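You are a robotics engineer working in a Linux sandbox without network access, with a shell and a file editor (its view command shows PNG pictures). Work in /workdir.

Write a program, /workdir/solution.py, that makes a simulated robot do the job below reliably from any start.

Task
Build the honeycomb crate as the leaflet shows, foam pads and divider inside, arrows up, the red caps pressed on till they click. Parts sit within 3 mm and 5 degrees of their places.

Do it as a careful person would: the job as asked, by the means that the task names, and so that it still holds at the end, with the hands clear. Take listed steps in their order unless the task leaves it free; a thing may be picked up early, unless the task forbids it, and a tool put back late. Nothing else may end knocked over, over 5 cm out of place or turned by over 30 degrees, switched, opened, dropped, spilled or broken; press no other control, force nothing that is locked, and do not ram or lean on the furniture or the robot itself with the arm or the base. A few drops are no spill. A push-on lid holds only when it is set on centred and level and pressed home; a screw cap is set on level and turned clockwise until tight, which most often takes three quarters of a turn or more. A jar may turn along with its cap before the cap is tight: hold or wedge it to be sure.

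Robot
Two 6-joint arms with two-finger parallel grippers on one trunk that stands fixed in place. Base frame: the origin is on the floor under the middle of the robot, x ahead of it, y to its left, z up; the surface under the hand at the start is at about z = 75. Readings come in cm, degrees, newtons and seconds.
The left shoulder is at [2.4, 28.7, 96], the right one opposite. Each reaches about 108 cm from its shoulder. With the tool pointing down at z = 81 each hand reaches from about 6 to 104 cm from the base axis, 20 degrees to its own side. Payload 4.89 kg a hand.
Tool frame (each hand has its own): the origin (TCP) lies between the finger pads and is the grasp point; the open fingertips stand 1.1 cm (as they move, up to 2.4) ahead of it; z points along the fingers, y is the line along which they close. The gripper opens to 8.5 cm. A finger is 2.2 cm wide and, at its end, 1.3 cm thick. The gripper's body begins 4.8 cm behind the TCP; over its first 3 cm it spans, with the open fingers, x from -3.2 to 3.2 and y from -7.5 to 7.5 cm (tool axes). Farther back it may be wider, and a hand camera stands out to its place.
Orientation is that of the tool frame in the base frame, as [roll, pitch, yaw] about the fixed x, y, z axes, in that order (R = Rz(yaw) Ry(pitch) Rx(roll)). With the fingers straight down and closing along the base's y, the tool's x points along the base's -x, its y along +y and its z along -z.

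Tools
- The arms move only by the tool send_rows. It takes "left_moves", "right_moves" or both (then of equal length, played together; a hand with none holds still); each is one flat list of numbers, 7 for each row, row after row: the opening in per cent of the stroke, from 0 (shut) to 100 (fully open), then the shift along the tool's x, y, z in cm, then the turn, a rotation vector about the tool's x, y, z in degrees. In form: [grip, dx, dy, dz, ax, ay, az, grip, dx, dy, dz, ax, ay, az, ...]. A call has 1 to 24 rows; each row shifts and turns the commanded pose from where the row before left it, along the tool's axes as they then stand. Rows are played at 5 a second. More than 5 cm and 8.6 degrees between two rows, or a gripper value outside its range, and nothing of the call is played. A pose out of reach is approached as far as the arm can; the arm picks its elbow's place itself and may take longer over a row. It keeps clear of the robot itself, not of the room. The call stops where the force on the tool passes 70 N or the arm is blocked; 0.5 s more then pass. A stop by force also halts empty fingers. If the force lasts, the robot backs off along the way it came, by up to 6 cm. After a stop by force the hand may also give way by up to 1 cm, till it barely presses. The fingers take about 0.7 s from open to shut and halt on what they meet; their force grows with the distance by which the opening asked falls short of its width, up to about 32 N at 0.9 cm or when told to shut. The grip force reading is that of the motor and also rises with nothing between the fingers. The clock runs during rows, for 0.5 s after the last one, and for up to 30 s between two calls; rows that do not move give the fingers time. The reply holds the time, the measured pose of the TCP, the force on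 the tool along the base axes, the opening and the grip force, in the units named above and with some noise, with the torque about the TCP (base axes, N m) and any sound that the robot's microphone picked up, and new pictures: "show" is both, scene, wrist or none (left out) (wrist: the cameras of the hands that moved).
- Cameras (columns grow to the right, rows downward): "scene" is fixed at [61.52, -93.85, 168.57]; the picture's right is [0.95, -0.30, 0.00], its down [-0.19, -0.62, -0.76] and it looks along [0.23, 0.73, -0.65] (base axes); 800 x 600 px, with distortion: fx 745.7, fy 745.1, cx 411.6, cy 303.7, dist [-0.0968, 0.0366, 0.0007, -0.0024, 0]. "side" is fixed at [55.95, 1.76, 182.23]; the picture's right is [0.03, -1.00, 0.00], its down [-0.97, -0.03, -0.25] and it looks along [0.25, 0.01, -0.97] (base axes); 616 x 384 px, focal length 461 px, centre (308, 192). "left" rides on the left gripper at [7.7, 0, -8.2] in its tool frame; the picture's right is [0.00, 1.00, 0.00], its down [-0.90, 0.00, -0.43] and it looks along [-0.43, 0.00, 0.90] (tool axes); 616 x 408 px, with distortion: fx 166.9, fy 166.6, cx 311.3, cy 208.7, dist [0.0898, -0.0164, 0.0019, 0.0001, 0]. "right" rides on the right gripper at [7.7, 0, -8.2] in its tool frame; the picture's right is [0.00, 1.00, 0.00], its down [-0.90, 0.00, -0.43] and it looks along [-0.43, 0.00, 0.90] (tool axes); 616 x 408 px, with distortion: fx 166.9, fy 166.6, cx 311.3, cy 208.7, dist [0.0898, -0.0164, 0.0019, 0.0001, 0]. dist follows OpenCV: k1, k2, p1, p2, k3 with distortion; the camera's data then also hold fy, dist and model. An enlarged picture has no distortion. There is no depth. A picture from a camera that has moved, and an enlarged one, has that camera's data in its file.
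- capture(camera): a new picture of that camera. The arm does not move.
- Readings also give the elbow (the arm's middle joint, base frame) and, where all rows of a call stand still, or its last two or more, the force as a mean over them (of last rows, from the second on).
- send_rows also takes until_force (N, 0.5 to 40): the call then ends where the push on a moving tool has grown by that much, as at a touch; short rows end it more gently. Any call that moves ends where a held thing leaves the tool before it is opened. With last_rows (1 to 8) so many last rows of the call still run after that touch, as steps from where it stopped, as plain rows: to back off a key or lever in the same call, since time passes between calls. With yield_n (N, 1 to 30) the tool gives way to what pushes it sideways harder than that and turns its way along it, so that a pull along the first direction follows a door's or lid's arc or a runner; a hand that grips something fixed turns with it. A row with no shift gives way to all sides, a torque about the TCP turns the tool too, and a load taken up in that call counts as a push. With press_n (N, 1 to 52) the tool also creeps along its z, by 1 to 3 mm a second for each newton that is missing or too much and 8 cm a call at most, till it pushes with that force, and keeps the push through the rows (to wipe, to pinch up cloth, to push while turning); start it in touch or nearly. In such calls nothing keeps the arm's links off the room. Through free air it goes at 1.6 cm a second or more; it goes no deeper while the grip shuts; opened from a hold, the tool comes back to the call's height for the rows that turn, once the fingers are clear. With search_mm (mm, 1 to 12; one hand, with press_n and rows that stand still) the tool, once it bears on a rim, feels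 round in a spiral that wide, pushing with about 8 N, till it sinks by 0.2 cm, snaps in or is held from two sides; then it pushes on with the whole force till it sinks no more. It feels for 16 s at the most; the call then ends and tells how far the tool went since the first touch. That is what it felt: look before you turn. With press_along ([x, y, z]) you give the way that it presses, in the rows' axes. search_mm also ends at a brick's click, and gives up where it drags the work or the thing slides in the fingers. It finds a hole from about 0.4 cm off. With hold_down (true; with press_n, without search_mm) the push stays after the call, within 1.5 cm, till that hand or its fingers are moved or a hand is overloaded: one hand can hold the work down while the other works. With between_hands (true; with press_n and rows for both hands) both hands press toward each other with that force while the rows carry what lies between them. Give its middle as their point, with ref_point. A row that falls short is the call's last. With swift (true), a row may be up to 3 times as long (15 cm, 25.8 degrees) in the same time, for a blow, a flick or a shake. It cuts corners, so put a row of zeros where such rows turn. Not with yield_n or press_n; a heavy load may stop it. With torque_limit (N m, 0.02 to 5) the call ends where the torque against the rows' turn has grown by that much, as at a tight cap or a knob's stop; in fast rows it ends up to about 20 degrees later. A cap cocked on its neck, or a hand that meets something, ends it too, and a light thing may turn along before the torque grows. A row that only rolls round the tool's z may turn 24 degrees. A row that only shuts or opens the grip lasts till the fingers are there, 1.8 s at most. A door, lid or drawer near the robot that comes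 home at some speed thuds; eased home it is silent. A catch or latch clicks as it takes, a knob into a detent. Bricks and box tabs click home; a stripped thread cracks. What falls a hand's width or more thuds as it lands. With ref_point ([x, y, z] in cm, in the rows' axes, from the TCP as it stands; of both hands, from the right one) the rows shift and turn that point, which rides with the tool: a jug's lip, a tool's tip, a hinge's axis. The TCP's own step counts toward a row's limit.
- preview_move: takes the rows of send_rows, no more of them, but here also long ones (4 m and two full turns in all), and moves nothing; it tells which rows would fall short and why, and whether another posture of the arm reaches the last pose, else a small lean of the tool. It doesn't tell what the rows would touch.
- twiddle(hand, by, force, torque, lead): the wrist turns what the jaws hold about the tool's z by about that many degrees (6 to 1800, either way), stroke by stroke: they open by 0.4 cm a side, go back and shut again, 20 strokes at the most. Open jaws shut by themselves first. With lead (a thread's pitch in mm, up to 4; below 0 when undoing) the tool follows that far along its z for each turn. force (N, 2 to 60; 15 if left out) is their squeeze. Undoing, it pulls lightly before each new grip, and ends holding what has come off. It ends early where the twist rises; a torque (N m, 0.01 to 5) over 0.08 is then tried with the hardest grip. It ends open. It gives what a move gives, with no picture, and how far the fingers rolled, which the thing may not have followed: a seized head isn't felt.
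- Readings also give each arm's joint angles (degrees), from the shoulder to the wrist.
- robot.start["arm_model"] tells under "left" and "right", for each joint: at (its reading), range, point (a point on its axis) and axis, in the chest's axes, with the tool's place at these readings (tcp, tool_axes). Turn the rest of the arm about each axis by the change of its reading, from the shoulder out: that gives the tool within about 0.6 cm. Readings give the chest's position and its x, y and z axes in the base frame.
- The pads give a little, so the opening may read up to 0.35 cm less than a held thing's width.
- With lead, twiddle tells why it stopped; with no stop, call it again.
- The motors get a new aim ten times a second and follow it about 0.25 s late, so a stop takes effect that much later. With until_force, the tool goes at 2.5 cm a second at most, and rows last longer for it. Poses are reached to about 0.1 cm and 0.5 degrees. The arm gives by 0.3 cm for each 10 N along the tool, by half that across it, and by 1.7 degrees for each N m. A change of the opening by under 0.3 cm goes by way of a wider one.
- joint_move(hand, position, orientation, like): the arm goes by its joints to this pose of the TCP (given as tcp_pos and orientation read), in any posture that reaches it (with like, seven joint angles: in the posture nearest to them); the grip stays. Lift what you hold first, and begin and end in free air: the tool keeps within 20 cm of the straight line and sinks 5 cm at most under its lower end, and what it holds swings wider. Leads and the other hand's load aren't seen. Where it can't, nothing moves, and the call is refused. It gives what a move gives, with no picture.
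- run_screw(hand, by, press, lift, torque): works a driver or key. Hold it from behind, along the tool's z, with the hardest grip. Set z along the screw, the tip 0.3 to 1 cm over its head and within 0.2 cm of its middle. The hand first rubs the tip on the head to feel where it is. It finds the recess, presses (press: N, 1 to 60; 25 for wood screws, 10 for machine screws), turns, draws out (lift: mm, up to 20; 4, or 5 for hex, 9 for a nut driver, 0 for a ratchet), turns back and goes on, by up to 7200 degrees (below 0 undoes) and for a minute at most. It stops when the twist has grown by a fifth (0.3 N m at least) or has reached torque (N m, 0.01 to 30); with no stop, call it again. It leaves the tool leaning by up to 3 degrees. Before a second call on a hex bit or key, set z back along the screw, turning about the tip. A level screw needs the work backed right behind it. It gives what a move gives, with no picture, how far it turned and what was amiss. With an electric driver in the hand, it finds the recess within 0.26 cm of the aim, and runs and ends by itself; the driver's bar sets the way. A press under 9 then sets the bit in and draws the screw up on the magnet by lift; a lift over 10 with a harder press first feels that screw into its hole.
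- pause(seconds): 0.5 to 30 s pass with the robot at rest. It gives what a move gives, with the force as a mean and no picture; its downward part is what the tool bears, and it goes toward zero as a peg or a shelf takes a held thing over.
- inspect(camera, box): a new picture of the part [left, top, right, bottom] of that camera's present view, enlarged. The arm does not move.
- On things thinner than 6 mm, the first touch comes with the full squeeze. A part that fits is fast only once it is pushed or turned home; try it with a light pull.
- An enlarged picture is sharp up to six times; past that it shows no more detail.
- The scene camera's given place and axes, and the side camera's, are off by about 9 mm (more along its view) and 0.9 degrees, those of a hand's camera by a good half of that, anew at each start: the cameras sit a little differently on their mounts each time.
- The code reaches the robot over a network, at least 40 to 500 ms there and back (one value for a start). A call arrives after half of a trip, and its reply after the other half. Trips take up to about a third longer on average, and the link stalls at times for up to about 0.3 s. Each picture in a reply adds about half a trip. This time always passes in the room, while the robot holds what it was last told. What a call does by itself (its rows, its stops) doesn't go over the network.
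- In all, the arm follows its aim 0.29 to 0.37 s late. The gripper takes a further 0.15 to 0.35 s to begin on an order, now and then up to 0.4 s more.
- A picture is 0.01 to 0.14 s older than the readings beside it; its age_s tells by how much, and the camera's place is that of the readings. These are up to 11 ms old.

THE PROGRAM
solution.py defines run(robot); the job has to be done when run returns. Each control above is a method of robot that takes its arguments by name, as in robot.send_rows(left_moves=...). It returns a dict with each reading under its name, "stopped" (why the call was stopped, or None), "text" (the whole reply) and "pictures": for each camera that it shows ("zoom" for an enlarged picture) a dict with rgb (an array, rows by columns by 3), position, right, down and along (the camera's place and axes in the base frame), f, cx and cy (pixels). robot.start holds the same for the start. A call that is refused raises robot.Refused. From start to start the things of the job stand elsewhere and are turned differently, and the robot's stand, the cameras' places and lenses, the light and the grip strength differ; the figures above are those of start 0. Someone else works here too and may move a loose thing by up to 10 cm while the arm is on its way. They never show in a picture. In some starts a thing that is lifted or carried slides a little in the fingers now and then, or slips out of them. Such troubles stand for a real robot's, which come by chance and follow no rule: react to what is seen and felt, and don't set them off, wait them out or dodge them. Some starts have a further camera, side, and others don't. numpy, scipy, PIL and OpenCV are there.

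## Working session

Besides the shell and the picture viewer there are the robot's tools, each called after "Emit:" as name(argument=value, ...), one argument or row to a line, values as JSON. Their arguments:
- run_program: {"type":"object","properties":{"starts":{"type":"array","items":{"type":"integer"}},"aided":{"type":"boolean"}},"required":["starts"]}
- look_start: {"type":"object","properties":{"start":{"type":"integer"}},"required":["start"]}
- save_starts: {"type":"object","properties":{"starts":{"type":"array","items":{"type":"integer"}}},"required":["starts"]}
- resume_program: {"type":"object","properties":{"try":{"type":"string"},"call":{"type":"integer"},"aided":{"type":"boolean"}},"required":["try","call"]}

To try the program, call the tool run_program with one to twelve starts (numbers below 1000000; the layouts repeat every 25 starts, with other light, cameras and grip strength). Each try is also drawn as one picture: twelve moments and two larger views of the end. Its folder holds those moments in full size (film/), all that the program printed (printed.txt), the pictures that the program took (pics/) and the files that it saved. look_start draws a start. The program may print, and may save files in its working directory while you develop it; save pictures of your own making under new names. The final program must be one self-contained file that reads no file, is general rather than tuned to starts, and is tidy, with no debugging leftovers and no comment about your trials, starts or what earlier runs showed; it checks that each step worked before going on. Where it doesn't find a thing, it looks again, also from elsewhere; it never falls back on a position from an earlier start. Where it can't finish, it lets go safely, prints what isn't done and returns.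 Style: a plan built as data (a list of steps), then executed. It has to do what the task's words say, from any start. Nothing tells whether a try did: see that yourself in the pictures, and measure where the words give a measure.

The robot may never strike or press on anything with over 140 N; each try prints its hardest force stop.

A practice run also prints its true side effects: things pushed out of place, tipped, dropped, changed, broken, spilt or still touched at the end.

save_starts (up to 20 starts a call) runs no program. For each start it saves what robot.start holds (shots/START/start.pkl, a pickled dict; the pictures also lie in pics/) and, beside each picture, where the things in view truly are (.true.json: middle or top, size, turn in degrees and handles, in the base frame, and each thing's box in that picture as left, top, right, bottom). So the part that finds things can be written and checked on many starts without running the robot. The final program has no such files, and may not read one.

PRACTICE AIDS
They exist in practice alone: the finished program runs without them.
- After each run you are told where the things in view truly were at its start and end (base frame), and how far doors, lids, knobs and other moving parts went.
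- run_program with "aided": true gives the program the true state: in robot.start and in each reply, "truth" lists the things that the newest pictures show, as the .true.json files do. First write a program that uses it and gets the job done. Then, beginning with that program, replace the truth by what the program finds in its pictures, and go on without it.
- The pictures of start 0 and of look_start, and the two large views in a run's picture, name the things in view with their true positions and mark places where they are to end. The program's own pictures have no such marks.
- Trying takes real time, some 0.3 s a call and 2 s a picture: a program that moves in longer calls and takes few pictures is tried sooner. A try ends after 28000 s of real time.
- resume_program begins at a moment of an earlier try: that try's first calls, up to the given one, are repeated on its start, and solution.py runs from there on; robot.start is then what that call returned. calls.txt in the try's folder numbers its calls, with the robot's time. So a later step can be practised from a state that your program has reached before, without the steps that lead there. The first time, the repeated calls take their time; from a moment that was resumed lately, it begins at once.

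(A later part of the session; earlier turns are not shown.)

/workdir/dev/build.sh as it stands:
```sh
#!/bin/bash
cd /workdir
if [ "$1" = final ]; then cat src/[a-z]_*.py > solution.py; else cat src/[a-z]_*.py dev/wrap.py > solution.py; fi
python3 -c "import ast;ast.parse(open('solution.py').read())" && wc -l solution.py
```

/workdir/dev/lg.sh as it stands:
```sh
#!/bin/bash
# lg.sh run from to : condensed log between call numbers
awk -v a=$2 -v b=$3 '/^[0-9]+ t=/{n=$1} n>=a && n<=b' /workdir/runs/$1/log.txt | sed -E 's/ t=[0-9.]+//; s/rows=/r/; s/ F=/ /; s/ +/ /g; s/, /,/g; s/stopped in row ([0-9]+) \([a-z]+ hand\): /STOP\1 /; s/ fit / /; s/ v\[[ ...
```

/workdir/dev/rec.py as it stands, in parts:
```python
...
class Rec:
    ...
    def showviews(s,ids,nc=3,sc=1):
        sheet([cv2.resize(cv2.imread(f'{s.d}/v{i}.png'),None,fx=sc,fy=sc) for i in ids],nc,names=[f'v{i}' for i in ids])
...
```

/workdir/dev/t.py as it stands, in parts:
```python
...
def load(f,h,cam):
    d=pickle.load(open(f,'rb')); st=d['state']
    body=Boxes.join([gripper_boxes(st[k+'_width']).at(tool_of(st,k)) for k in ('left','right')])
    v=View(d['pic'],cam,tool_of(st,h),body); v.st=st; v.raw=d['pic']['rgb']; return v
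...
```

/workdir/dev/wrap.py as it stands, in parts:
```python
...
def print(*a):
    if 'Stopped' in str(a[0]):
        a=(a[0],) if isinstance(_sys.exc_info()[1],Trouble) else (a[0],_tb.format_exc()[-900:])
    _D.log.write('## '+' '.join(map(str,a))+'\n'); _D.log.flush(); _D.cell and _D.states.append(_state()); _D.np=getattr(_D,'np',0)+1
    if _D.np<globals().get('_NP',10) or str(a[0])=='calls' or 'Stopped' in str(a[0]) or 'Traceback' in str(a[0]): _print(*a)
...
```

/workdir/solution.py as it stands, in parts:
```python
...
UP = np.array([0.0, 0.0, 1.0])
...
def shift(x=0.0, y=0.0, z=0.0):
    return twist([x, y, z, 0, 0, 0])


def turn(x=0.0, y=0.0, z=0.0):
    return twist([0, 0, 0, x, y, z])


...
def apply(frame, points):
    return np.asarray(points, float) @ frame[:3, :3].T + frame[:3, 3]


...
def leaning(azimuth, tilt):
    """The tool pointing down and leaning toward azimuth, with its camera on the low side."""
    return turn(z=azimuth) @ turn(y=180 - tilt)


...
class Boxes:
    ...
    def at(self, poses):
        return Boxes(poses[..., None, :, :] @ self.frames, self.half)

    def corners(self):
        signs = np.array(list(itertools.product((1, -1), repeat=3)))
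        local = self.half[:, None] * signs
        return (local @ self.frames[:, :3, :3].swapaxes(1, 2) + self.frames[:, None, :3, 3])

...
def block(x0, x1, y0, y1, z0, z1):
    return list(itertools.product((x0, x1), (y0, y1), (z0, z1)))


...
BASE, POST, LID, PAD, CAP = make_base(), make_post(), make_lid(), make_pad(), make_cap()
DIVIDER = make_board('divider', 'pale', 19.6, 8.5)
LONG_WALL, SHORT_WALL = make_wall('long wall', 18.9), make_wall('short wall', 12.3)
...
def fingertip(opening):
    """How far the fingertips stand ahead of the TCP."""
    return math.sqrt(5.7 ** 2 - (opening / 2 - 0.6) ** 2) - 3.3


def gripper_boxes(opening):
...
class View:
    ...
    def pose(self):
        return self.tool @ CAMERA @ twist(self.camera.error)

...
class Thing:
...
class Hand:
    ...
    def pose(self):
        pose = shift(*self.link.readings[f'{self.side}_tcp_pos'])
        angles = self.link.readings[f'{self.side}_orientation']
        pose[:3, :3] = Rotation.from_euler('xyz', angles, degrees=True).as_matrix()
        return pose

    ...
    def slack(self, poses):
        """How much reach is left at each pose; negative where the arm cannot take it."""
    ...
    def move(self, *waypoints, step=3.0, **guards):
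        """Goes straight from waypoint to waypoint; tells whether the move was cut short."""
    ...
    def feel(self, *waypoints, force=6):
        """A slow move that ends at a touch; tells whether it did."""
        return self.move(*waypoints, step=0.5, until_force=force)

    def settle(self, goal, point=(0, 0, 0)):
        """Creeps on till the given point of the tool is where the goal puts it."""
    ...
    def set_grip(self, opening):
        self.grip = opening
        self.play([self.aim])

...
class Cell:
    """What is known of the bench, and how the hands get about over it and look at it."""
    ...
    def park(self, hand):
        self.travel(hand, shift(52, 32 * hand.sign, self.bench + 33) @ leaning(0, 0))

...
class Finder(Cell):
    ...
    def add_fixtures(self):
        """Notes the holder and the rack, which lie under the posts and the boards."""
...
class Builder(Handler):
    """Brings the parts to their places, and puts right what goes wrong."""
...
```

```bash
cd /workdir; cat > dev/x2.py <<'E'

# ---- experiment: drag and pry
_NP=200
def _truth(b,name):
    out=[]
    for cam in ('scene',):
        t=b.link.robot.capture(camera=cam)['truth']; t=t['things'] if isinstance(t,dict) else t
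        out+=[(x['centre'],x['yaw'],x['tilt']) for x in t if x['name'] in name]
    return out
def _setup(robot):
    b=Builder(robot); base=shift(75.2,4,80.3)@turn(z=90); b.base=Thing(BASE,base,base,'built')
    for y,a in ((-30.5,180),(-25.5,90),(-20.5,0),(-15.5,-90)):
        p=shift(90,y,75.8)@turn(z=a); b.things.append(Thing(POST,p,p))
    for x,sh in ((66.4,SHORT_WALL),(69.7,SHORT_WALL),(73,DIVIDER),(76.3,LONG_WALL),(79.6,LONG_WALL)):
        p=shift(x,-24.5,75.8)@turn(z=90); b.things.append(Thing(sh,p,p))
    b.add_fixtures()
    t=robot.start['truth']; t=t['things'] if isinstance(t,dict) else t
    for x in t:
        sh={'corner cap':CAP,'foam pad':PAD,'crate lid':LID}.get(x['name'])
        if sh: p=shift(*x['centre'][:2],75)@turn(z=x['yaw']); b.things.append(Thing(sh,p,p))
    return b
def _drag(b,h,point,way,n,att=None,**kw):
    att=leaning(0,0) if att is None else att
    tips=apply(att,block(-1.1,1.1,-.72,.72,1.4,2.4)); low=tips[tips[:,2]<tips[:,2].min()+.1].mean(0)
    tool=shift(*(np.array(point)-low))@att
    h.grip=0; h.move(shift(z=max(0,98-h.pose[2,3]))@h.pose,shift(z=98-tool[2,3])@tool,shift(z=1.5)@tool)
    h.feel(shift(z=-1.5)@tool,force=2); p0=h.pose[:3,3].copy()
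    try: h.move(shift(*way)@h.pose,step=0.4,press_n=n,press_along=list(map(float,-h.pose[2,:3])),**kw)
    except Exception as e: print('refused',e); h.move(shift(*way)@h.pose,step=0.4,press_n=n,press_along=list(map(float,-h.pose[2,:3])))
    print('drag',n,p0,h.pose[:3,3]-p0,h.force,b.link.readings['stopped'])
    h.move(shift(z=6)@h.pose)
def _away(b,h): h.move(shift(z=104-h.pose[2,3])@h.pose,shift(55,-10 if h.side=='right' else 30,106)@leaning(0,0))
def _take(b,h,x,y,z,w,att=None):
    tool=shift(x,y,z)@(leaning(90,0) if att is None else att); h.grip=w+1
    h.move(shift(z=max(0,100-h.pose[2,3]))@h.pose,shift(z=100-z)@tool,shift(z=5)@tool); h.settle(shift(z=5)@tool); h.feel(tool); h.set_grip(0); print('took',h.opening); h.feel(shift(z=5)@h.pose,force=15); h.move(shift(z=103-h.pose[2,3])@h.pose)
def _script(robot):
    b=_setup(robot); L,R=b.hands; b.park(L); b.park(R)
    W=('short wall',)
    print(_truth(b,W))
    _drag(b,R,(69.7,-24.5,85.75),(-2.2,0,0),3,leaning(90,0),until_force=12); _away(b,R); t=_truth(b,W); print(t)
    x=max(u[0][0] for u in t); x=69.7+2*(x-69.7)
    _drag(b,R,(x+.7,-24.5,85.65),(69.7-x,0,0),3,leaning(90,0)); _away(b,R); print(_truth(b,W))
    # post onto the bench
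    _take(b,R,90,-15.5,86.5,3.1,leaning(0,0))
    R.move(shift(92,-5,100)@leaning(0,0),shift(92,-7,92)@leaning(-90,0)@turn(y=0),shift(92,-7,88)@leaning(-90,0)@turn(y=-30)); R.feel(shift(z=-8)@R.pose,force=3); R.set_grip(7); R.move(shift(z=14)@R.pose); _away(b,R)
    t=_truth(b,('corner post',)); print(t); c=max(t,key=lambda u:u[2])[0]
    if c[2]<79:
        for n,way in ((3,(3,0,0)),(6,(0,3,0))):
            _drag(b,R,np.array(c)+(0,0,1.5),way,n); _away(b,R); t=_truth(b,('corner post',)); c=max(t,key=lambda u:u[2])[0]; print(max(t,key=lambda u:u[2]))
    # clear the rack's front
    _take(b,R,73,-24.5,82.6,1.0); R.move(shift(75.2,4,103)@leaning(90,0),shift(75.2,4,90.5)@leaning(90,0)); R.feel(shift(z=-4)@R.pose); R.set_grip(2.5); R.move(shift(z=12)@R.pose)
    _take(b,R,69.7,-24.5,84,1.0); R.move(shift(70,-42,103)@leaning(0,0),shift(70,-41,86)@leaning(0,0)@turn(x=25)); R.feel(shift(z=-6)@R.pose,force=3); R.set_grip(6); R.move(shift(z=14)@R.pose)
    _take(b,R,66.4,-24.5,84,1.0); R.move(shift(70,-24.5,103)@leaning(90,0),shift(69,-24.5,89)@leaning(90,0),shift(68.5,-24.5,85.5)@shift(0,0,0)@turn(y=-40)@leaning(90,0)); R.feel(shift(z=-6)@R.pose,force=3); R.set_grip(6); R.move(shift(-4,0,4)@R.pose,shift(-4,0,16)@R.pose); _away(b,R)
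    t=_truth(b,W); print(t)
    for c,yaw,tilt in t:
        if abs(tilt-90)<8:
            for n,way in ((3,(0,-2,0)),(6,(0,2,0))):
                _drag(b,R,np.array(c)+(0,0,.5),way,n); _away(b,R); u=min(_truth(b,W),key=lambda u:np.linalg.norm(np.subtract(u[0],c))); print(u); c=u[0]
E
cat src/[a-z]_*.py dev/wrap.py dev/x2.py > solution.py; dev/lg.sh 035_start79 201 250 | grep -v "^ *fit" | tail -8;  dev/lg.sh 035_start79 201 250 | grep "^ *fit" | tail -22
```

```text
## there is no free way for the R hand; trying again
## there is no free way for the R hand; trying again
## there is no free way for the R hand; trying again
## there is no free way for the R hand; trying again
## there is no free way for the R hand; trying again
## there is no free way for the R hand; trying again
## there is no free way for the R hand; trying again
249 R r20 [93.49,-24.5,92.84] [-170.7,13.3,153.1] w=2.61 [-0.7 -0.4 0.6] 
 fit126 base [75.19 3.99 80.26 0. 0. 89.91] e=0.97 c=0.96 
 fit127 pad [79.02 3.94 80.2 0.71 -0.13 89.68] e=0.97 c=0.98 err [ 0.03 -0.06 -0.12] tilt 0.7/0
 fit128 pad [79.02 3.96 80.26 0. 0. 89.62] e=0.97 c=0.97 err [ 0.02 -0.04 -0.07] tilt 0.0/0
 fit129 pad [71.58 4.01 80.23 0.96 -0.15 90.13] e=0.92 c=0.97 err [-0.01 0. -0.1 ] tilt 1.0/0
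 fit130 pad [71.59 4.01 80.26 0. 0. 90.13] e=0.93 c=0.98 err [-0.01 0.01 -0.07] tilt 0.0/0
 fit131 post [ 90.03 -15.54 75.76 0. 0. -90.04] e=0.95 c=0.77 err [ 0.08 -0.09 0.01] tilt 0.0/0
 fit132 post [ 90.03 -15.55 75.76 0. 0. 1.09] e=0.71 c=0.65 err [0.07 1.01 0.01] tilt 0.0/0
 fit133 post [ 90.05 -15.55 75.76 0. 0. 92.37] e=0.51 c=0.48 err [-1.03 0.98 0.01] tilt 0.0/0
 fit134 post [ 90.04 -15.55 75.76 0. 0. -179.41] e=0.74 c=0.55 err [-1. -0.1 0.01] tilt 0.0/0
 fit135 base [75.19 4.08 80.26 0. 0. 89.99] e=0.87 c=0.61 
 fit136 post [ 68.1 14.62 85.26 -0.24 0.75 -90.42] e=0.85 c=0.91 err [0.07 0.08 0. ] tilt 0.8/0
 fit137 post [ 68.1 14.62 85.26 -0.24 0.75 -90.44] e=0.85 c=0.91 err [ 0.07 0.08 -0. ] tilt 0.8/0
 fit138 post [68.1 14.6 85.26 0.75 0.24 -0.25] e=0.50 c=0.78 err [0.07 1.17 0.01] tilt 0.8/0
 fit139 post [68.1 14.62 85.26 0.24 -0.75 89.75] e=0.37 c=0.77 err [-1.02 1.19 0.02] tilt 0.8/0
 fit140 post [ 68.11 14.62 85.26 -0.75 -0.24 179.3 ] e=0.60 c=0.70 err [-1.02 0.1 0. ] tilt 0.8/0
 fit141 post [ 68.01 14.6 80.26 0. 0. -89.67] e=0.88 c=0.86 err [0.06 0.05 0.01] tilt 0.0/0
 fit142 post [ 68. 14.64 80.26 -0.04 0.26 -89.87] e=0.89 c=0.86 err [0.06 0.06 0.01] tilt 0.3/0
 fit143 post [ 68. 14.64 80.26 -0.04 0.26 -89.88] e=0.89 c=0.86 err [0.06 0.06 0.01] tilt 0.3/0
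 fit144 post [ 89.98 -25.49 76.12 19.01 -0.33 90.08] e=0.88 c=0.83 err [0.02 0.03 0.01] tilt 19.0/19
 fit145 post [ 89.98 -25.48 76.12 -0.27 -19.01 179.95] e=0.75 c=0.85 err [ 0.02 -1.07 0. ] tilt 19.0/19
 fit146 post [ 89.97 -25.47 76.12 -18.85 2.51 -83.58] e=0.69 c=0.70 err [ 1.12 -0.98 -0.37] tilt 19.0/19
 fit147 post [ 89.97 -25.5 76.12 0.23 19.01 -0.18] e=0.84 c=0.75 err [ 1.06 0.02 -0.35] tilt 19.0/19
```

Emit:
run_program(
  starts=[0],
  aided=true,
)

```text
start 0: the program ran to its end; ended at 255 s after 102 calls; force stops 0; side effects: none; picture: runs/036_start0/film.png
truly, at the start (base frame, cm): corner post middle [90.5, -16.0, 82.1], turned -90.0 degrees; corner post middle [90.5, -20.0, 82.1], turned 0.0 degrees; corner post middle [89.5, -25.0, 82.1], turned 90.0 degrees; corner post middle [89.5, -31.0, 82.1], turned 180.0 degrees; short wall middle [66.4, -24.5, 80.8], turned -90.0 degrees; short wall middle [69.7, -24.5, 80.8], turned -90.0 degrees; white divider middle [73.0, -24.5, 80.0], turned -90.0 degrees; long wall middle [76.3, -24.5, 80.8], turned -90.0 degrees; long wall middle [79.6, -24.5, 80.8], turned -90.0 degrees; foam pad middle [89.0, 31.0, 76.0], turned -90.0 degrees; foam pad middle [97.9, 31.8, 76.0], turned -91.0 degrees; crate lid middle [75.2, 37.7, 77.2], turned -89.0 degrees; corner cap middle [91.2, 17.8, 75.9], turned -25.0 degrees; corner cap middle [91.8, 8.1, 75.9], turned -12.0 degrees; corner cap middle [91.0, 1.1, 75.9], turned 27.0 degrees; corner cap middle [93.0, -4.8, 75.9], turned 6.0 degrees
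truly, at the end (base frame, cm): corner post middle [86.6, -11.1, 76.9], turned 101.0 degrees; corner post middle [90.5, -20.0, 82.1], turned -1.0 degrees; corner post middle [89.5, -25.0, 82.1], turned 90.0 degrees; corner post middle [89.5, -31.0, 82.1], turned 180.0 degrees; short wall middle [68.6, -24.7, 77.5], turned -90.0 degrees; short wall middle [69.9, -38.7, 75.9], turned 178.0 degrees; white divider middle [75.3, 3.9, 84.5], turned -90.0 degrees; long wall middle [76.3, -24.5, 80.8], turned -90.0 degrees; long wall middle [79.6, -24.5, 80.8], turned -90.0 degrees; foam pad middle [89.0, 31.0, 76.0], turned -90.0 degrees; foam pad middle [97.9, 31.8, 76.0], turned -91.0 degrees; crate lid middle [75.2, 37.7, 77.2], turned -89.0 degrees; corner cap middle [91.2, 17.8, 75.9], turned -25.0 degrees; corner cap middle [91.8, 8.1, 75.9], turned -12.0 degrees; corner cap middle [91.0, 1.1, 75.9], turned 27.0 degrees; corner cap middle [93.0, -4.8, 75.9], turned 6.0 degrees
[([66.4, -24.5, 80.8], -90.0, 0), ([69.7, -24.5, 80.8], -90.0, 0)]
drag 3 [ 69.79 -24.36  88.15] [-2.26 -0.04 -0.07] [ 0.3 -0.2  1.2] None
[([66.4, -24.5, 80.8], -90.0, 0), ([68.8, -24.5, 80.8], -90.0, 12)]
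drag 3 [ 68.67 -24.55  88.08] [1.8  0.05 0.06] [-0.7 -0.3  1.8] None
[([66.4, -24.5, 80.8], -90.0, 0), ([69.8, -24.5, 80.8], -90.0, 0)]
  #16 right [89.55, -15.09, 100.04] [0.6 0.  0.1]  ['can: row 14 (row 14: joint 3 at its end (1 is at the shoulder); short by 0.5 cm and 0.0 degrees)']
took 0.98
  #24 right [89.82, -15.65, 100.03] [-0.4  0.  -0.8]  ['can: row 3 (row 3: joint 3 at its end (1 is at the shoulder); short by 0.6 cm and 0.0 degrees)']
  #25 right [89.82, -15.19, 100.06] [-0.2  0.   0.2]  ['can: row 1 (row 1: joint 3 at its end (1 is at the shoulder); short by 2.4 cm and 0.0 degrees)']
  #28 right [89.62, -15.23, 101.18] [0.1 0.3 0.2]  ['can: row 4 (row 4: joint 3 at its end (1 is at the shoulder); short by 2.0 cm and 0.0 degrees)']
  #29 right [89.42, -15.29, 102.1] [ 1.   0.6 -0.1]  ['can: row 1 (row 1: joint 3 at its end (1 is at the shoulder); short by 2.0 cm and 0.0 degrees)']
[([84.0, -12.4, 76.9], 143.0, 96), ([90.5, -20.0, 82.1], -1.0, 0), ([89.5, -25.0, 82.1], 90.0, 0), ([89.5, -31.0, 82.1], 180.0, 0)]
drag 3 [ 83.89 -12.46  81.09] [2.92 0.03 0.19] [-2.1  0.3  4.6] None
([86.5, -11.1, 76.9], 100.0, 90)
drag 6 [ 86.5  -11.24  81.18] [ 0.05  3.11 -1.05] [ 0.3 -0.4 -0.9] None
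  #41 right [86.41, -8.13, 101.33] [0.  0.6 0.2]  ['can: row 6 (row 6: joint 3 at its end (1 is at the shoulder); short by 2.7 cm and 0.0 degrees)']
([86.6, -11.1, 76.9], 101.0, 90)
took 0.98
took 0.99
took 1.0
[([68.6, -24.7, 77.5], -90.0, 90), ([69.9, -38.7, 75.9], 178.0, 85)]
drag 3 [ 68.7  -24.6   80.36] [-0.15 -2.02  0.02] [-2.6  2.   4.3] None
([68.6, -25.9, 77.5], -90.0, 90)
drag 6 [ 68.58 -25.99  80.39] [-0.02  1.85 -0.02] [-2.4 -4.1  6.7] None
([68.6, -24.7, 77.5], -90.0, 90)
drag 3 [ 70.07 -38.78  78.85] [-0.03 -2.   -0.13] [ 1.  -0.4  0.3] None
([69.9, -38.7, 75.9], 178.0, 85)
drag 6 [ 69.89 -38.67  78.87] [0.06 1.79 0.15] [-0.5 -5.9  6.7] None
([69.9, -38.7, 75.9], 178.0, 85)
calls 102 pictures 0 cpu 1 clock 254.5 wall 135 threads 1
```

```bash
cd /workdir; tail -3 runs/036_start0/calls.txt | cut -c1-150; cat > dev/x3.py <<'E'

def _pry(b,h,corner,az,d,el=45,op=5.0,far=10,side=1):
    a=turn(z=az); att=a@turn(y=90+el)@turn(z=90*side)
    up=apply(a@turn(y=el),UP)
    tool=shift(*(np.array(corner)+att[:3,2]*(d-fingertip(op))+up*(op/2-0.25)))@att
    print('slack',h.slack(tool[None]),'low',gripper_boxes(op).at(tool).corners()[...,2].min())
    h.grip=op; back=tool@shift(z=-5)
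    h.move(shift(z=10)@back,back); h.settle(back); print('touch',h.feel(tool,force=4),h.pose[:3,3]-tool[:3,3])
    h.set_grip(0); print('shut',h.opening,h.force,_truth(b,('short wall',)))
    p=h.pose
    for ang in (15,30,45,55):
        r=np.radians(ang); h.feel(shift(*apply(a,(far*(1-np.cos(r)),0,far*np.sin(r))))@p,force=15); print(ang,h.opening,h.force,b.link.readings['stopped'])
    h.move(shift(z=4)@h.pose); print(h.pose[:3,3],h.opening,_truth(b,('short wall',)))
def _script(robot):
    b=_setup(robot); L,R=b.hands; W=('short wall',)
    _drag(b,R,(70,-24.7,78),(-2.2,0,0),4,leaning(90,0)); _away(b,R); t=_truth(b,W); print(t)
    c=max(t,key=lambda u:u[0][2])[0]
    _pry(b,R,(c[0]-4.97,c[1],c[2]-.5),0,1.7)
    robot.capture(camera='scene'); robot.capture(camera='right')
E
cat src/[a-z]_*.py dev/wrap.py dev/x2.py dev/x3.py > solution.py; sed -i "s/t=robot.start\['truth'\]/t=robot.start.get('truth') or []/" solution.py dev/x2.py; cat dev/res.py | head -30
```

```text
100 249.4 s send_rows
101 254.5 s send_rows
102 254.8 s capture
# res.py RUN CALL|end START [script]: dev build that resumes with the recorded state
import sys,pickle,base64,subprocess,zlib,numpy as np
run,call,n=sys.argv[1:4]
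subprocess.run(['/workdir/dev/build.sh'])
r=pickle.load(open(f'/workdir/runs/{run}/rec.pkl','rb'))
s=dict(cams=r['cams'],base=np.array([[0,-1,0,75.2],[1,0,0,4],[0,0,1,80.3],[0,0,0,1.]]),things=[(a,h,h,'loose') for a,p,h,_ in r['things']],step=2) if call=='home' else [s for s in r['states'] if s['call']==int(call)][-1]
st=pickle.load(open(f'/workdir/shots/{n}/start.pkl','rb'))
keep={'arm_model':st['arm_model'],'pictures':{k:dict(v,rgb=v['rgb'].shape) for k,v in st['pictures'].items() if k in('left','right')}}
blob=base64.b64encode(zlib.compress(pickle.dumps((s,keep))))
open('/workdir/solution.py','a').write(f'''
import base64 as _b64, zlib as _zl
_S,_K=_pk.loads(_zl.decompress(_b64.b64decode({blob!r})))
for _p in _K['pictures'].values(): _p['rgb']=np.full(_p['rgb'],128,np.uint8)
_ci0=Cell.__init__
def _ci2(self,robot):
    robot.start=dict(robot.start,**_K); _ci0(self,robot); _restore(self,_S)
Cell.__init__=_ci2
del PLAN[:_S['step']]
'''+(open(sys.argv[4]).read() if len(sys.argv)>4 else ''))
```

```bash
cd /workdir; python3 - <<'E'
import pickle,base64,zlib
st=pickle.load(open('shots/0/start.pkl','rb'))
keep={'arm_model':st['arm_model'],'pictures':{k:dict(v,rgb=v['rgb'].shape) for k,v in st['pictures'].items() if k in('left','right')}}
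open('dev/keep0.py','w').write(f'''
import base64 as _b64, zlib as _zl
_K=_pk.loads(_zl.decompress(_b64.b64decode({base64.b64encode(zlib.compress(pickle.dumps(keep)))!r})))
for _p in _K['pictures'].values(): _p['rgb']=np.full(_p['rgb'],128,np.uint8)
_ci0=Cell.__init__
def _ci2(self,robot):
    robot.start=dict(robot.start,**_K); _ci0(self,robot)
Cell.__init__=_ci2
''')
E
cat src/[a-z]_*.py dev/wrap.py dev/keep0.py dev/x2.py dev/x3.py > solution.py
```

```text
(no output)
```

Emit:
resume_program(
  try="036_start0",
  call=101,
  aided=true,
)

```text
start 0: the program ran to its end; ended at 295 s after 19 calls; force stops 2, the hardest at 108 N; side effects: none; picture: runs/037_start0/film.png
truly, at the start (base frame, cm): corner post middle [90.5, -16.0, 82.1], turned -90.0 degrees; corner post middle [90.5, -20.0, 82.1], turned 0.0 degrees; corner post middle [89.5, -25.0, 82.1], turned 90.0 degrees; corner post middle [89.5, -31.0, 82.1], turned 180.0 degrees; short wall middle [66.4, -24.5, 80.8], turned -90.0 degrees; short wall middle [69.7, -24.5, 80.8], turned -90.0 degrees; white divider middle [73.0, -24.5, 80.0], turned -90.0 degrees; long wall middle [76.3, -24.5, 80.8], turned -90.0 degrees; long wall middle [79.6, -24.5, 80.8], turned -90.0 degrees; foam pad middle [89.0, 31.0, 76.0], turned -90.0 degrees; foam pad middle [97.9, 31.8, 76.0], turned -91.0 degrees; crate lid middle [75.2, 37.7, 77.2], turned -89.0 degrees; corner cap middle [91.2, 17.8, 75.9], turned -25.0 degrees; corner cap middle [91.8, 8.1, 75.9], turned -12.0 degrees; corner cap middle [91.0, 1.1, 75.9], turned 27.0 degrees; corner cap middle [93.0, -4.8, 75.9], turned 6.0 degrees
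truly, at the end (base frame, cm): corner post middle [89.4, -7.1, 76.9], turned 90.0 degrees; corner post middle [90.5, -20.0, 82.1], turned -1.0 degrees; corner post middle [89.5, -25.0, 82.1], turned 90.0 degrees; corner post middle [89.5, -31.0, 82.1], turned 180.0 degrees; short wall middle [66.4, -24.5, 80.8], turned -90.0 degrees; short wall middle [68.8, -24.4, 80.8], turned -90.0 degrees; white divider middle [73.0, -24.5, 80.0], turned -90.0 degrees; long wall middle [76.3, -24.5, 80.8], turned -90.0 degrees; long wall middle [79.6, -24.5, 80.8], turned -90.0 degrees; foam pad middle [89.0, 31.0, 76.0], turned -90.0 degrees; foam pad middle [97.9, 31.8, 76.0], turned -91.0 degrees; crate lid middle [75.2, 37.7, 77.2], turned -89.0 degrees; corner cap middle [91.2, 17.8, 75.9], turned -25.0 degrees; corner cap middle [91.8, 8.1, 75.9], turned -12.0 degrees; corner cap middle [91.0, 1.1, 75.9], turned 27.0 degrees; corner cap middle [93.0, -4.8, 75.9], turned 6.0 degrees
  #1 right [70.8, -24.78, 88.16] [ 0.4 -1.5  5.8] stopped in row 24 (right hand): the force on the tool passed its limit []
drag 4 [ 70.76 -24.78  88.18] [-2.3  -0.01 -0.06] [ 0.  -1.5  4.4] None
[([66.4, -24.5, 80.8], -90.0, 0), ([68.9, -24.4, 80.8], -90.0, 10)]
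slack [9.32] low 78.4120248942319
touch False [-0.11  0.07 -0.09]
shut 0.01 [ 0.3 -0.2  0.1] [([66.4, -24.5, 80.8], -90.0, 0), ([68.8, -24.4, 80.8], -90.0, 12)]
15 0.01 [-0.4 -0.1 -0.7] None
30 0.01 [-0.8  0.6  0.1] None
45 0.01 [ 0.3 -0.9 -0.1] None
55 0.01 [0.4 0.  0.7] None
[ 67.12 -24.31  94.22] 0.01 [([66.4, -24.5, 80.8], -90.0, 0), ([68.8, -24.4, 80.8], -90.0, 12)]
calls 19 pictures 0 cpu 0 clock 293.4 wall 125 threads 1
```

```bash
cd /workdir; python3 - <<'E'
s=open('dev/x3.py').read()
i=s.index('def _script')
s=s[:i]+'''def _script(robot):
    b=_setup(robot); L,R=b.hands; b.park(L); b.park(R); W=('short wall',)
    _take(b,R,73,-24.5,82.6,1.0); R.move(shift(75.2,4,103)@leaning(90,0),shift(75.2,4,90.5)@leaning(90,0)); R.feel(shift(z=-4)@R.pose); R.set_grip(2.5); R.move(shift(z=12)@R.pose)
    _take(b,R,69.7,-24.5,84,1.0); R.move(shift(90,0,100)@leaning(0,20),shift(90,0,87)@leaning(0,20)); R.set_grip(6); R.move(shift(-5,0,14)@R.pose)
    _take(b,R,66.4,-24.5,84,1.0)
    for trial,(d,el,op) in enumerate(_TRIALS):
        R.move(shift(70,-24.5,103)@leaning(90,0),shift(69,-24.5,91)@leaning(90,0),shift(68.5,-24.5,87)@turn(y=-40)@leaning(90,0)); R.feel(shift(z=-8)@R.pose,force=3); R.set_grip(6); R.move(shift(-4,0,4)@R.pose,shift(-4,0,16)@R.pose); _away(b,R)
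        c,yaw,tilt=min(_truth(b,W),key=lambda u:u[0][0]); print('laid',c,yaw,tilt)
        if abs(tilt-90)>5: return
        if c[0]>67.3:
            _drag(b,R,(c[0]+1,c[1],c[2]+.5),(66.7-c[0],0,0),4,leaning(90,0)); _away(b,R); c,yaw,tilt=min(_truth(b,W),key=lambda u:u[0][0]); print('dragged',c,yaw,tilt)
        _pry(b,R,(c[0]-4.97,c[1],c[2]-.5),0,d,el,op)
        if R.opening<.5: return
        p=R.pose; R.move(shift(z=8)@p)
_TRIALS=[(1.7,45,5),(1.2,45,4.4),(1.5,55,5),(0.7,50,4)]
'''
open('dev/x3.py','w').write(s)
E
cat src/[a-z]_*.py dev/wrap.py dev/x2.py dev/x3.py > solution.py
```

```text
(no output)
```

Emit:
run_program(
  starts=[0],
  aided=true,
)

```text
start 0: the program ran to its end; ended at 94 s after 37 calls; force stops 0; side effects: none; picture: runs/038_start0/film.png
truly, at the start (base frame, cm): corner post middle [90.5, -16.0, 82.1], turned -90.0 degrees; corner post middle [90.5, -20.0, 82.1], turned 0.0 degrees; corner post middle [89.5, -25.0, 82.1], turned 90.0 degrees; corner post middle [89.5, -31.0, 82.1], turned 180.0 degrees; short wall middle [66.4, -24.5, 80.8], turned -90.0 degrees; short wall middle [69.7, -24.5, 80.8], turned -90.0 degrees; white divider middle [73.0, -24.5, 80.0], turned -90.0 degrees; long wall middle [76.3, -24.5, 80.8], turned -90.0 degrees; long wall middle [79.6, -24.5, 80.8], turned -90.0 degrees; foam pad middle [89.0, 31.0, 76.0], turned -90.0 degrees; foam pad middle [97.9, 31.8, 76.0], turned -91.0 degrees; crate lid middle [75.2, 37.7, 77.2], turned -89.0 degrees; corner cap middle [91.2, 17.8, 75.9], turned -25.0 degrees; corner cap middle [91.8, 8.1, 75.9], turned -12.0 degrees; corner cap middle [91.0, 1.1, 75.9], turned 27.0 degrees; corner cap middle [93.0, -4.8, 75.9], turned 6.0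 degrees
truly, at the end (base frame, cm): corner post middle [90.5, -16.0, 82.1], turned -90.0 degrees; corner post middle [90.5, -20.0, 82.1], turned 0.0 degrees; corner post middle [89.5, -25.0, 82.1], turned 90.0 degrees; corner post middle [89.5, -31.0, 82.1], turned 180.0 degrees; short wall middle [64.3, -24.5, 81.0], turned -90.0 degrees; short wall middle [92.6, -1.3, 80.0], turned -179.0 degrees; white divider middle [75.2, 4.1, 84.5], turned -90.0 degrees; long wall middle [76.3, -24.5, 80.8], turned -90.0 degrees; long wall middle [79.6, -24.5, 80.8], turned -90.0 degrees; foam pad middle [89.0, 31.0, 76.0], turned -90.0 degrees; foam pad middle [97.9, 31.8, 76.0], turned -91.0 degrees; crate lid middle [75.2, 37.7, 77.2], turned -89.0 degrees; corner cap middle [91.2, 17.8, 75.9], turned -25.0 degrees; corner cap middle [91.8, 8.1, 75.9], turned -12.0 degrees; corner cap middle [91.0, 1.1, 75.9], turned 27.0 degrees; corner cap middle [93.0, -4.8, 75.9], turned 6.0 degrees
took 0.98
took 1.0
took 1.0
  #31 right [66.45, -24.63, 103.52] [0.9 0.2 0.7]  ['heard: thud']
  #32 right [66.44, -24.6, 103.55] [-0.5  0.   0.5] stopped in row 1 (right hand): the held thing left the tool; the comma []
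laid [64.3, -24.5, 81.0] -90.0 27
calls 37 pictures 0 cpu 0 clock 93.5 wall 42 threads 1
```

```bash
cd /workdir; python3 - <<'E'
s=open('dev/x3.py').read()
a=s.index("        R.move(shift(70,-24.5,103)"); e=s.index("        c,yaw,tilt=min")
s=s[:a]+'''        if trial: R.feel(shift(62.5,-24.5,R.pose[2,3]-3)@shift(*-R.pose[:3,3])@R.pose,force=3); R.feel(shift(z=-5)@R.pose,force=3); R.set_grip(5.5); R.move(shift(-3,0,3)@R.pose,shift(-4,0,16)@R.pose); _away(b,R)
        else: R.move(shift(70,-24.5,103)@leaning(90,0),shift(69,-24.5,89)@leaning(90,0),shift(68.5,-24.5,85.5)@turn(y=-40)@leaning(90,0)); R.feel(shift(z=-6)@R.pose,force=3); R.set_grip(6); R.move(shift(-4,0,4)@R.pose,shift(-4,0,16)@R.pose); _away(b,R)
'''+s[e:]
s=s.replace("        p=R.pose; R.move(shift(z=8)@p)\n","        R.move(shift(z=-2)@R.pose)\n")
open('dev/x3.py','w').write(s)
E
cat src/[a-z]_*.py dev/wrap.py dev/x2.py dev/x3.py > solution.py
```

```text
(no output)
```

Emit:
run_program(
  starts=[0],
  aided=true,
)

```text
start 0: the program ran to its end; ended at 234 s after 101 calls; force stops 0; side effects: none; picture: runs/039_start0/film.png
truly, at the start (base frame, cm): corner post middle [90.5, -16.0, 82.1], turned -90.0 degrees; corner post middle [90.5, -20.0, 82.1], turned 0.0 degrees; corner post middle [89.5, -25.0, 82.1], turned 90.0 degrees; corner post middle [89.5, -31.0, 82.1], turned 180.0 degrees; short wall middle [66.4, -24.5, 80.8], turned -90.0 degrees; short wall middle [69.7, -24.5, 80.8], turned -90.0 degrees; white divider middle [73.0, -24.5, 80.0], turned -90.0 degrees; long wall middle [76.3, -24.5, 80.8], turned -90.0 degrees; long wall middle [79.6, -24.5, 80.8], turned -90.0 degrees; foam pad middle [89.0, 31.0, 76.0], turned -90.0 degrees; foam pad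 middle [97.9, 31.8, 76.0], turned -91.0 degrees; crate lid middle [75.2, 37.7, 77.2], turned -89.0 degrees; corner cap middle [91.2, 17.8, 75.9], turned -25.0 degrees; corner cap middle [91.8, 8.1, 75.9], turned -12.0 degrees; corner cap middle [91.0, 1.1, 75.9], turned 27.0 degrees; corner cap middle [93.0, -4.8, 75.9], turned 6.0 degrees
truly, at the end (base frame, cm): corner post middle [90.5, -16.0, 82.1], turned -90.0 degrees; corner post middle [90.5, -20.0, 82.1], turned 0.0 degrees; corner post middle [89.5, -25.0, 82.1], turned 90.0 degrees; corner post middle [89.5, -31.0, 82.1], turned 180.0 degrees; short wall middle [63.7, -24.6, 77.0], turned -90.0 degrees; short wall middle [93.1, -6.5, 77.2], turned -179.0 degrees; white divider middle [75.1, 4.2, 84.5], turned -90.0 degrees; long wall middle [76.3, -24.5, 80.8], turned -90.0 degrees; long wall middle [79.6, -24.5, 80.8], turned -90.0 degrees; foam pad middle [89.0, 31.0, 76.0], turned -90.0 degrees; foam pad middle [97.9, 31.8, 76.0], turned -91.0 degrees; crate lid middle [75.2, 37.7, 77.2], turned -89.0 degrees; corner cap middle [91.2, 17.8, 75.9], turned -25.0 degrees; corner cap middle [91.8, 8.1, 75.9], turned -12.0 degrees; corner cap middle [91.0, 1.1, 75.9], turned 27.0 degrees; corner cap middle [93.0, -4.9, 75.9], turned 6.0 degrees
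took 1.02
took 1.01
took 1.0
laid [68.6, -24.5, 77.5] -90.0 90
drag 4 [ 69.63 -24.52  80.39] [-1.87 -0.07  0.  ] [ 2.2 -0.4  4. ] None
dragged [67.1, -24.6, 77.5] -90.0 90
slack [10.46] low 75.11202489423191
touch False [0.16 0.03 0.08]
shut 2.46 [-1.2 -0.3  7.3] [([68.1, -24.6, 78.0], -90.0, 84), ([93.1, -6.5, 77.2], -179.0, 110)]
15 1.59 [ 3.8 -0.3  4.4] None
30 1.05 [ 2.7 -0.6  0.1] None
45 1.02 [-0.5 -0.4  0.2] None
55 1.02 [ 0.4 -0.4 -0.4] None
[ 67.86 -24.46  91.67] 1.02 [([71.9, -24.5, 87.8], -90.0, 47), ([93.1, -6.5, 77.2], -179.0, 110)]
laid [65.3, -24.6, 77.5] -90.0 90
slack [8.12] low 75.4655782848252
touch False [ 0.08 -0.12  0.  ]
shut 2.2 [-1.2  0.1  5.8] [([66.1, -24.5, 77.9], -90.0, 85), ([93.1, -6.5, 77.2], -179.0, 110)]
15 1.55 [2.3 0.8 3.1] None
30 1.09 [1.1 0.8 2.6] None
45 0.99 [ 0.3  0.4 -0.6] None
55 0.99 [-0.8  0.9  0.1] None
[ 65.41 -24.61  91.65] 0.99 [([69.8, -24.4, 87.6], -90.0, 47), ([93.1, -6.5, 77.2], -179.0, 110)]
laid [65.3, -24.5, 77.5] -90.0 90
slack [10.38] low 75.214902790306
touch False [-0.15  0.23  0.22]
shut 2.76 [-2.7 -0.2  7.8] [([66.2, -24.5, 77.8], -90.0, 86), ([93.1, -6.5, 77.2], -179.0, 110)]
15 1.85 [0.5 2.3 4.7] None
30 1.32 [ 1.3 -0.8  2.1] None
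45 1.0 [ 0.4 -0.1 -0.2] None
55 1.0 [-0.9  0.1  0.1] None
[ 65.92 -24.37  91.47] 1.0 [([69.6, -24.5, 86.6], -90.0, 38), ([93.1, -6.5, 77.2], -179.0, 110)]
laid [63.7, -24.6, 77.0] -90.0 111
calls 101 pictures 0 cpu 1 clock 233.4 wall 114 threads 1
```

```bash
cd /workdir; dev/lg.sh 035_start77 488 575 150 | grep -v "fit.* \(base\|pad\|post\) " | cut -c1-140 | awk 'NR<=70'
```

```text
488 L r5 [55.42,23.67,112.57] [179.7,35.7,135.0] w=8.51 [-0.7 -0.1 -0.2] 
489 R r17 [82.48,-0.18,108.09] [179.8,-20.0,89.9] w=0.01 [ 0.5 0.3 -0.5] 
490 R r4 [82.48,-0.18,108.09] [179.8,-20.0,89.9] w=2.18 [ 0.1 -0.6 0.1] 
491 R r1 [82.48,-0.18,108.09] [179.8,-20.0,89.9] w=0.03 [-0.2 0.3 -0.4] 
## DROP long wall row 13
## the long wall slipped out of the fingers; trying again
492 R r24 [55.56,-15.92,112.3] [179.7,35.2,-135.0] w=8.47 [0.1 0.4 0.1] 
493 R r1 [55.57,-15.92,112.3] [179.7,35.2,-135.0] w=8.47 [-0.7 -0.2 0.2] 
494 L r15 [81.5,4.82,105.87] [-179.8,12.7,160.3] w=8.51 [ 0.6 0.5 -0.6] 
496 L r13 [77.84,0.01,105.03] [-179.3,24.2,-139.6] w=8.51 [0. 0.1 0. ] 
498 L r10 [71.9,4.19,103.2] [-179.4,36.8,-179.4] w=8.49 [ 1. 0.5 -0.2] 
500 L r9 [81.52,4.02,105.47] [-179.4,12.2,-159.8] w=8.49 [-0.3 -0.5 0. ] 
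 fit272 long wall [82.94 4.7 96.79 -1.19 -7.23 84.56] e=0.32 c=0.12 err [ 2.38 1.38 14.62] tilt 7.3/69
 fit273 long wall [ 77.2 -24.41 76.42 -5.44 7.22 84.3 ] e=0.58 c=0.76 err [ 2.09 -12.95 -3.17] tilt 9.0/82
 fit274 long wall [81.8 3.98 79.23 -1.92 1.51 86.26] e=0.37 c=0.69 err [ 1.24 1.42 -2.9 ] tilt 2.4/69
 fit275 discover long wall [ 83.37 -0.85 85.23 62.05 -39.66 -121.16] e=0.96 c=0.89 err [-0.02 -0. -0.08] tilt 68.8/69
 fit276 discover long wall [ 83.38 -0.84 85.22 62.04 -39.68 -121.15] e=0.95 c=0.89 err [-0.01 0. -0.09] tilt 68.8/69
 fit277 discover long wall [ 83.37 -0.85 85.23 -62.07 39.74 58.81] e=0.96 c=0.94 err [-0.01 0. -0.08] tilt 68.9/69
 fit278 discover long wall [ 83.38 -0.85 85.22 -62.09 39.77 58.79] e=0.96 c=0.94 err [-0.01 0. -0.09] tilt 68.9/69
 fit279 discover long wall [ 72.65 -10.9 75.79 0. 0. 17.41] e=0.36 c=0.89 err [-2.05 -0.1 -3.74] tilt 0.0/82
502 L r10 [81.16,4.14,101.33] [-179.2,11.8,-119.5] w=8.51 [0.5 0.2 0.6] 
504 L r24 [80.15,1.26,101.26] [179.8,12.9,100.1] w=8.51 [-0.7 -0.9 0.1] 
505 L r5 [80.09,0.86,101.35] [179.2,12.3,80.0] w=8.51 [0.3 0.3 0.1] 
507 L r16 [82.12,2.14,101.31] [180.0,12.7,160.2] w=8.51 [-0.6 0.5 -0.7] 
 fit280 long wall [ 83.38 -0.83 85.23 -62.33 39.83 58.92] e=0.96 c=0.90 err [-0.02 0.01 -0.09] tilt 69.1/69
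 fit281 long wall [ 84.06 -1.29 82.79 -90. 0. 54.14] e=0.30 c=0.74 err [-0.37 -1.07 -4.31] tilt 90.0/69
 fit282 long wall [ 83.37 -0.83 85.23 -62.07 39.74 59. ] e=0.97 c=0.90 err [-0.03 0.01 -0.08] tilt 68.9/69
 fit283 long wall [ 83.37 -0.83 85.23 -62.06 39.75 59.01] e=0.97 c=0.90 err [-0.03 0.01 -0.08] tilt 68.9/69
509 L r19 [76.0,8.33,101.28] [-179.4,-0.1,-100.0] w=8.51 [0.3 0.7 0.8] 
511 L r24 [75.91,7.23,101.75] [-172.2,21.6,122.5] w=8.51 [ 0.4 -0.9 0. ] 
512 L r8 [75.87,6.84,101.85] [179.4,24.2,79.9] w=8.51 [ 0.1 -0.5 0.9] 
514 L r16 [72.44,5.05,101.78] [-180.0,24.8,160.2] w=8.51 [-0.3 -0.5 0. ] 
 fit292 divider [75.22 4.11 80.35 -2.56 0.16 90.04] e=0.92 c=0.73 err [ 0.03 0.02 -0. ] tilt 2.6/4
 fit293 divider [74.87 4.01 80.29 0. 0. 90.24] e=0.86 c=0.78 err [-0.13 -0.09 -0.06] tilt 0.0/4
516 L r21 [70.93,3.51,96.37] [-123.6,-34.6,-110.9] w=1.93 [ 0.3 0.2 -0.2] 
 fit294 long wall [ 83.24 -0.62 85.23 -62.07 39.74 58.7 ] e=0.90 c=0.79 err [-0.14 0.24 -0.08] tilt 68.9/69
 fit295 long wall [ 83.36 -0.43 85.06 -62.07 39.73 58.69] e=0.93 c=0.79 err [-0.02 0.43 -0.25] tilt 68.9/69
518 L r1 6 [70.72,3.8,96.46] [-123.6,-34.5,-110.9] w=1.93 [ 0.3 -0.3 1.1] 
519 L r13 6 [75.13,2.59,92.43] [-123.6,-34.5,-110.9] w=1.93 [ 0.8 -0.3 0.3] 
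520 L r1 6 [75.44,2.6,92.13] [-123.6,-34.5,-110.9] w=1.93 [ 0.4 0.9 -0.2] 
521 L r1 [75.44,2.6,92.12] [-123.6,-34.6,-110.9] w=1.02 [-1.4 0. 0.8] 
522 L r18 20 [75.24,2.91,101.17] [-122.7,-34.7,-111.4] w=1.02 [-0.3 -0.2 -0.2] 
523 L r24 [81.11,8.04,106.67] [-159.8,16.0,128.5] w=1.02 [ 0.4 -0.4 -0.3] 
524 L r8 [82.41,9.3,106.73] [179.3,10.1,89.9] w=1.02 [ 0. 0.5 -0.5] 
525 L r10 10 [82.5,9.45,102.12] [179.4,10.1,89.9] w=1.02 [-1. 0.2 -0.1] 
 fit297 long wall [ 82.57 4.03 92.53 0.54 -0.75 -90.12] e=0.92 c=0.89 err [ 0.02 -0. 0. ] tilt 0.9/1
 fit298 long wall [ 82.56 4.03 92.53 0.53 -0.73 -90.13] e=0.92 c=0.89 err [ 0.02 -0.01 0. ] tilt 0.9/1
 fit299 long wall [ 82.57 4.03 92.53 0.54 -0.75 -90.13] e=0.92 c=0.89 err [ 0.02 -0. 0. ] tilt 0.9/1
 hold long wall True 0.15 0.7 
528 L r4 6 [82.6,9.33,100.46] [179.3,12.5,90.2] w=1.02 [ 0. 0.5 -0.1] 
529 L r1 6 [82.25,9.35,100.51] [179.2,12.5,90.2] w=1.02 [-0.7 -0.3 0.3] 
530 L r1 6 [82.29,9.33,100.39] [179.2,12.5,90.2] w=1.02 [0. 0.3 1. ] 
531 L r2 6 [82.47,9.33,99.69] [179.2,12.5,90.2] w=1.02 [-0.5 -0.2 1. ] 
532 L r2 6 [82.37,9.83,99.63] [179.2,12.5,90.2] w=1.02 [0.7 0. 0.1] 
533 L r1 6 [82.32,10.0,99.6] [179.2,12.5,90.2] w=1.02 [-0.7 -0.6 -0.2] 
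534 L r2 6 [82.66,9.42,99.46] [179.0,10.2,90.2] w=1.02 [-0.2 0.7 3.3] 
535 L r2 6 [82.78,9.89,99.55] [179.3,12.2,90.3] w=1.02 [-0.3 -0.5 -0.1] 
536 L r1 6 [82.59,10.05,99.59] [179.3,12.2,90.3] w=1.02 [-0.3 0.2 -0.2] 
537 L r1 6 [82.64,9.94,99.68] [179.3,12.2,90.3] w=1.02 [ 0.2 0.7 -0.9] 
538 L r2 6 [82.73,9.51,99.3] [179.4,10.2,90.4] w=1.02 [0.2 0.5 2.3] 
539 L r1 6 [82.81,9.22,99.0] [179.4,10.3,90.4] w=1.02 [0.5 2.3 4.6] 
540 L r1 6 [82.61,9.27,98.83] [179.3,10.3,90.5] w=1.02 [0.3 1.3 1.8] 
541 L r1 6 [82.58,9.42,98.8] [179.4,10.1,90.5] w=1.02 [1.3 1.1 1.8] 
542 L r1 6 [82.5,9.32,98.81] [179.5,9.7,90.4] w=1.02 [0. 0.5 0.3] 
543 L r1 6 [82.66,9.27,98.95] [179.5,9.7,90.4] w=1.02 [-0.3 -0.1 0. ] 
544 L r3 6 [82.76,9.29,97.99] [179.3,10.3,90.4] w=1.02 [-0.3 1.5 3.1] 
545 L r3 6 [83.0,8.99,98.68] [179.5,9.6,90.4] w=1.02 [ 0.4 0.2 -0.9] 
546 L r1 6 [82.99,9.31,99.02] [179.5,9.7,90.4] w=1.02 [ 0.2 -1. 0.4] 
547 L r3 6 [82.91,9.29,97.94] [179.4,10.2,90.5] w=1.02 [0.6 0.5 2.9] 
548 L r3 6 [82.48,9.07,98.76] [179.5,9.6,90.4] w=1.02 [ 0.5 -0.3 -0.3] 
```

```bash
cd /workdir; cat > /tmp/a.py <<'E'
exec(open('/workdir/dev/rec.py').read())
R=Rec('035_start77'); ids=[i for i,d in enumerate(R.r['views']) if 491<d['call']<575]
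print([(i,R.r['views'][i]['call']) for i in ids])
R.showviews(ids[:2]+ids[-7:],3,0.75)
E
python3 /tmp/a.py
```

```text
[(130, 495), (131, 497), (132, 499), (133, 501), (134, 503), (135, 506), (136, 508), (137, 510), (138, 513), (139, 515), (140, 517), (141, 526), (142, 527), (143, 557), (144, 558), (145, 562), (146, 564), (147, 566), (148, 568), (149, 570), (150, 573)]
```

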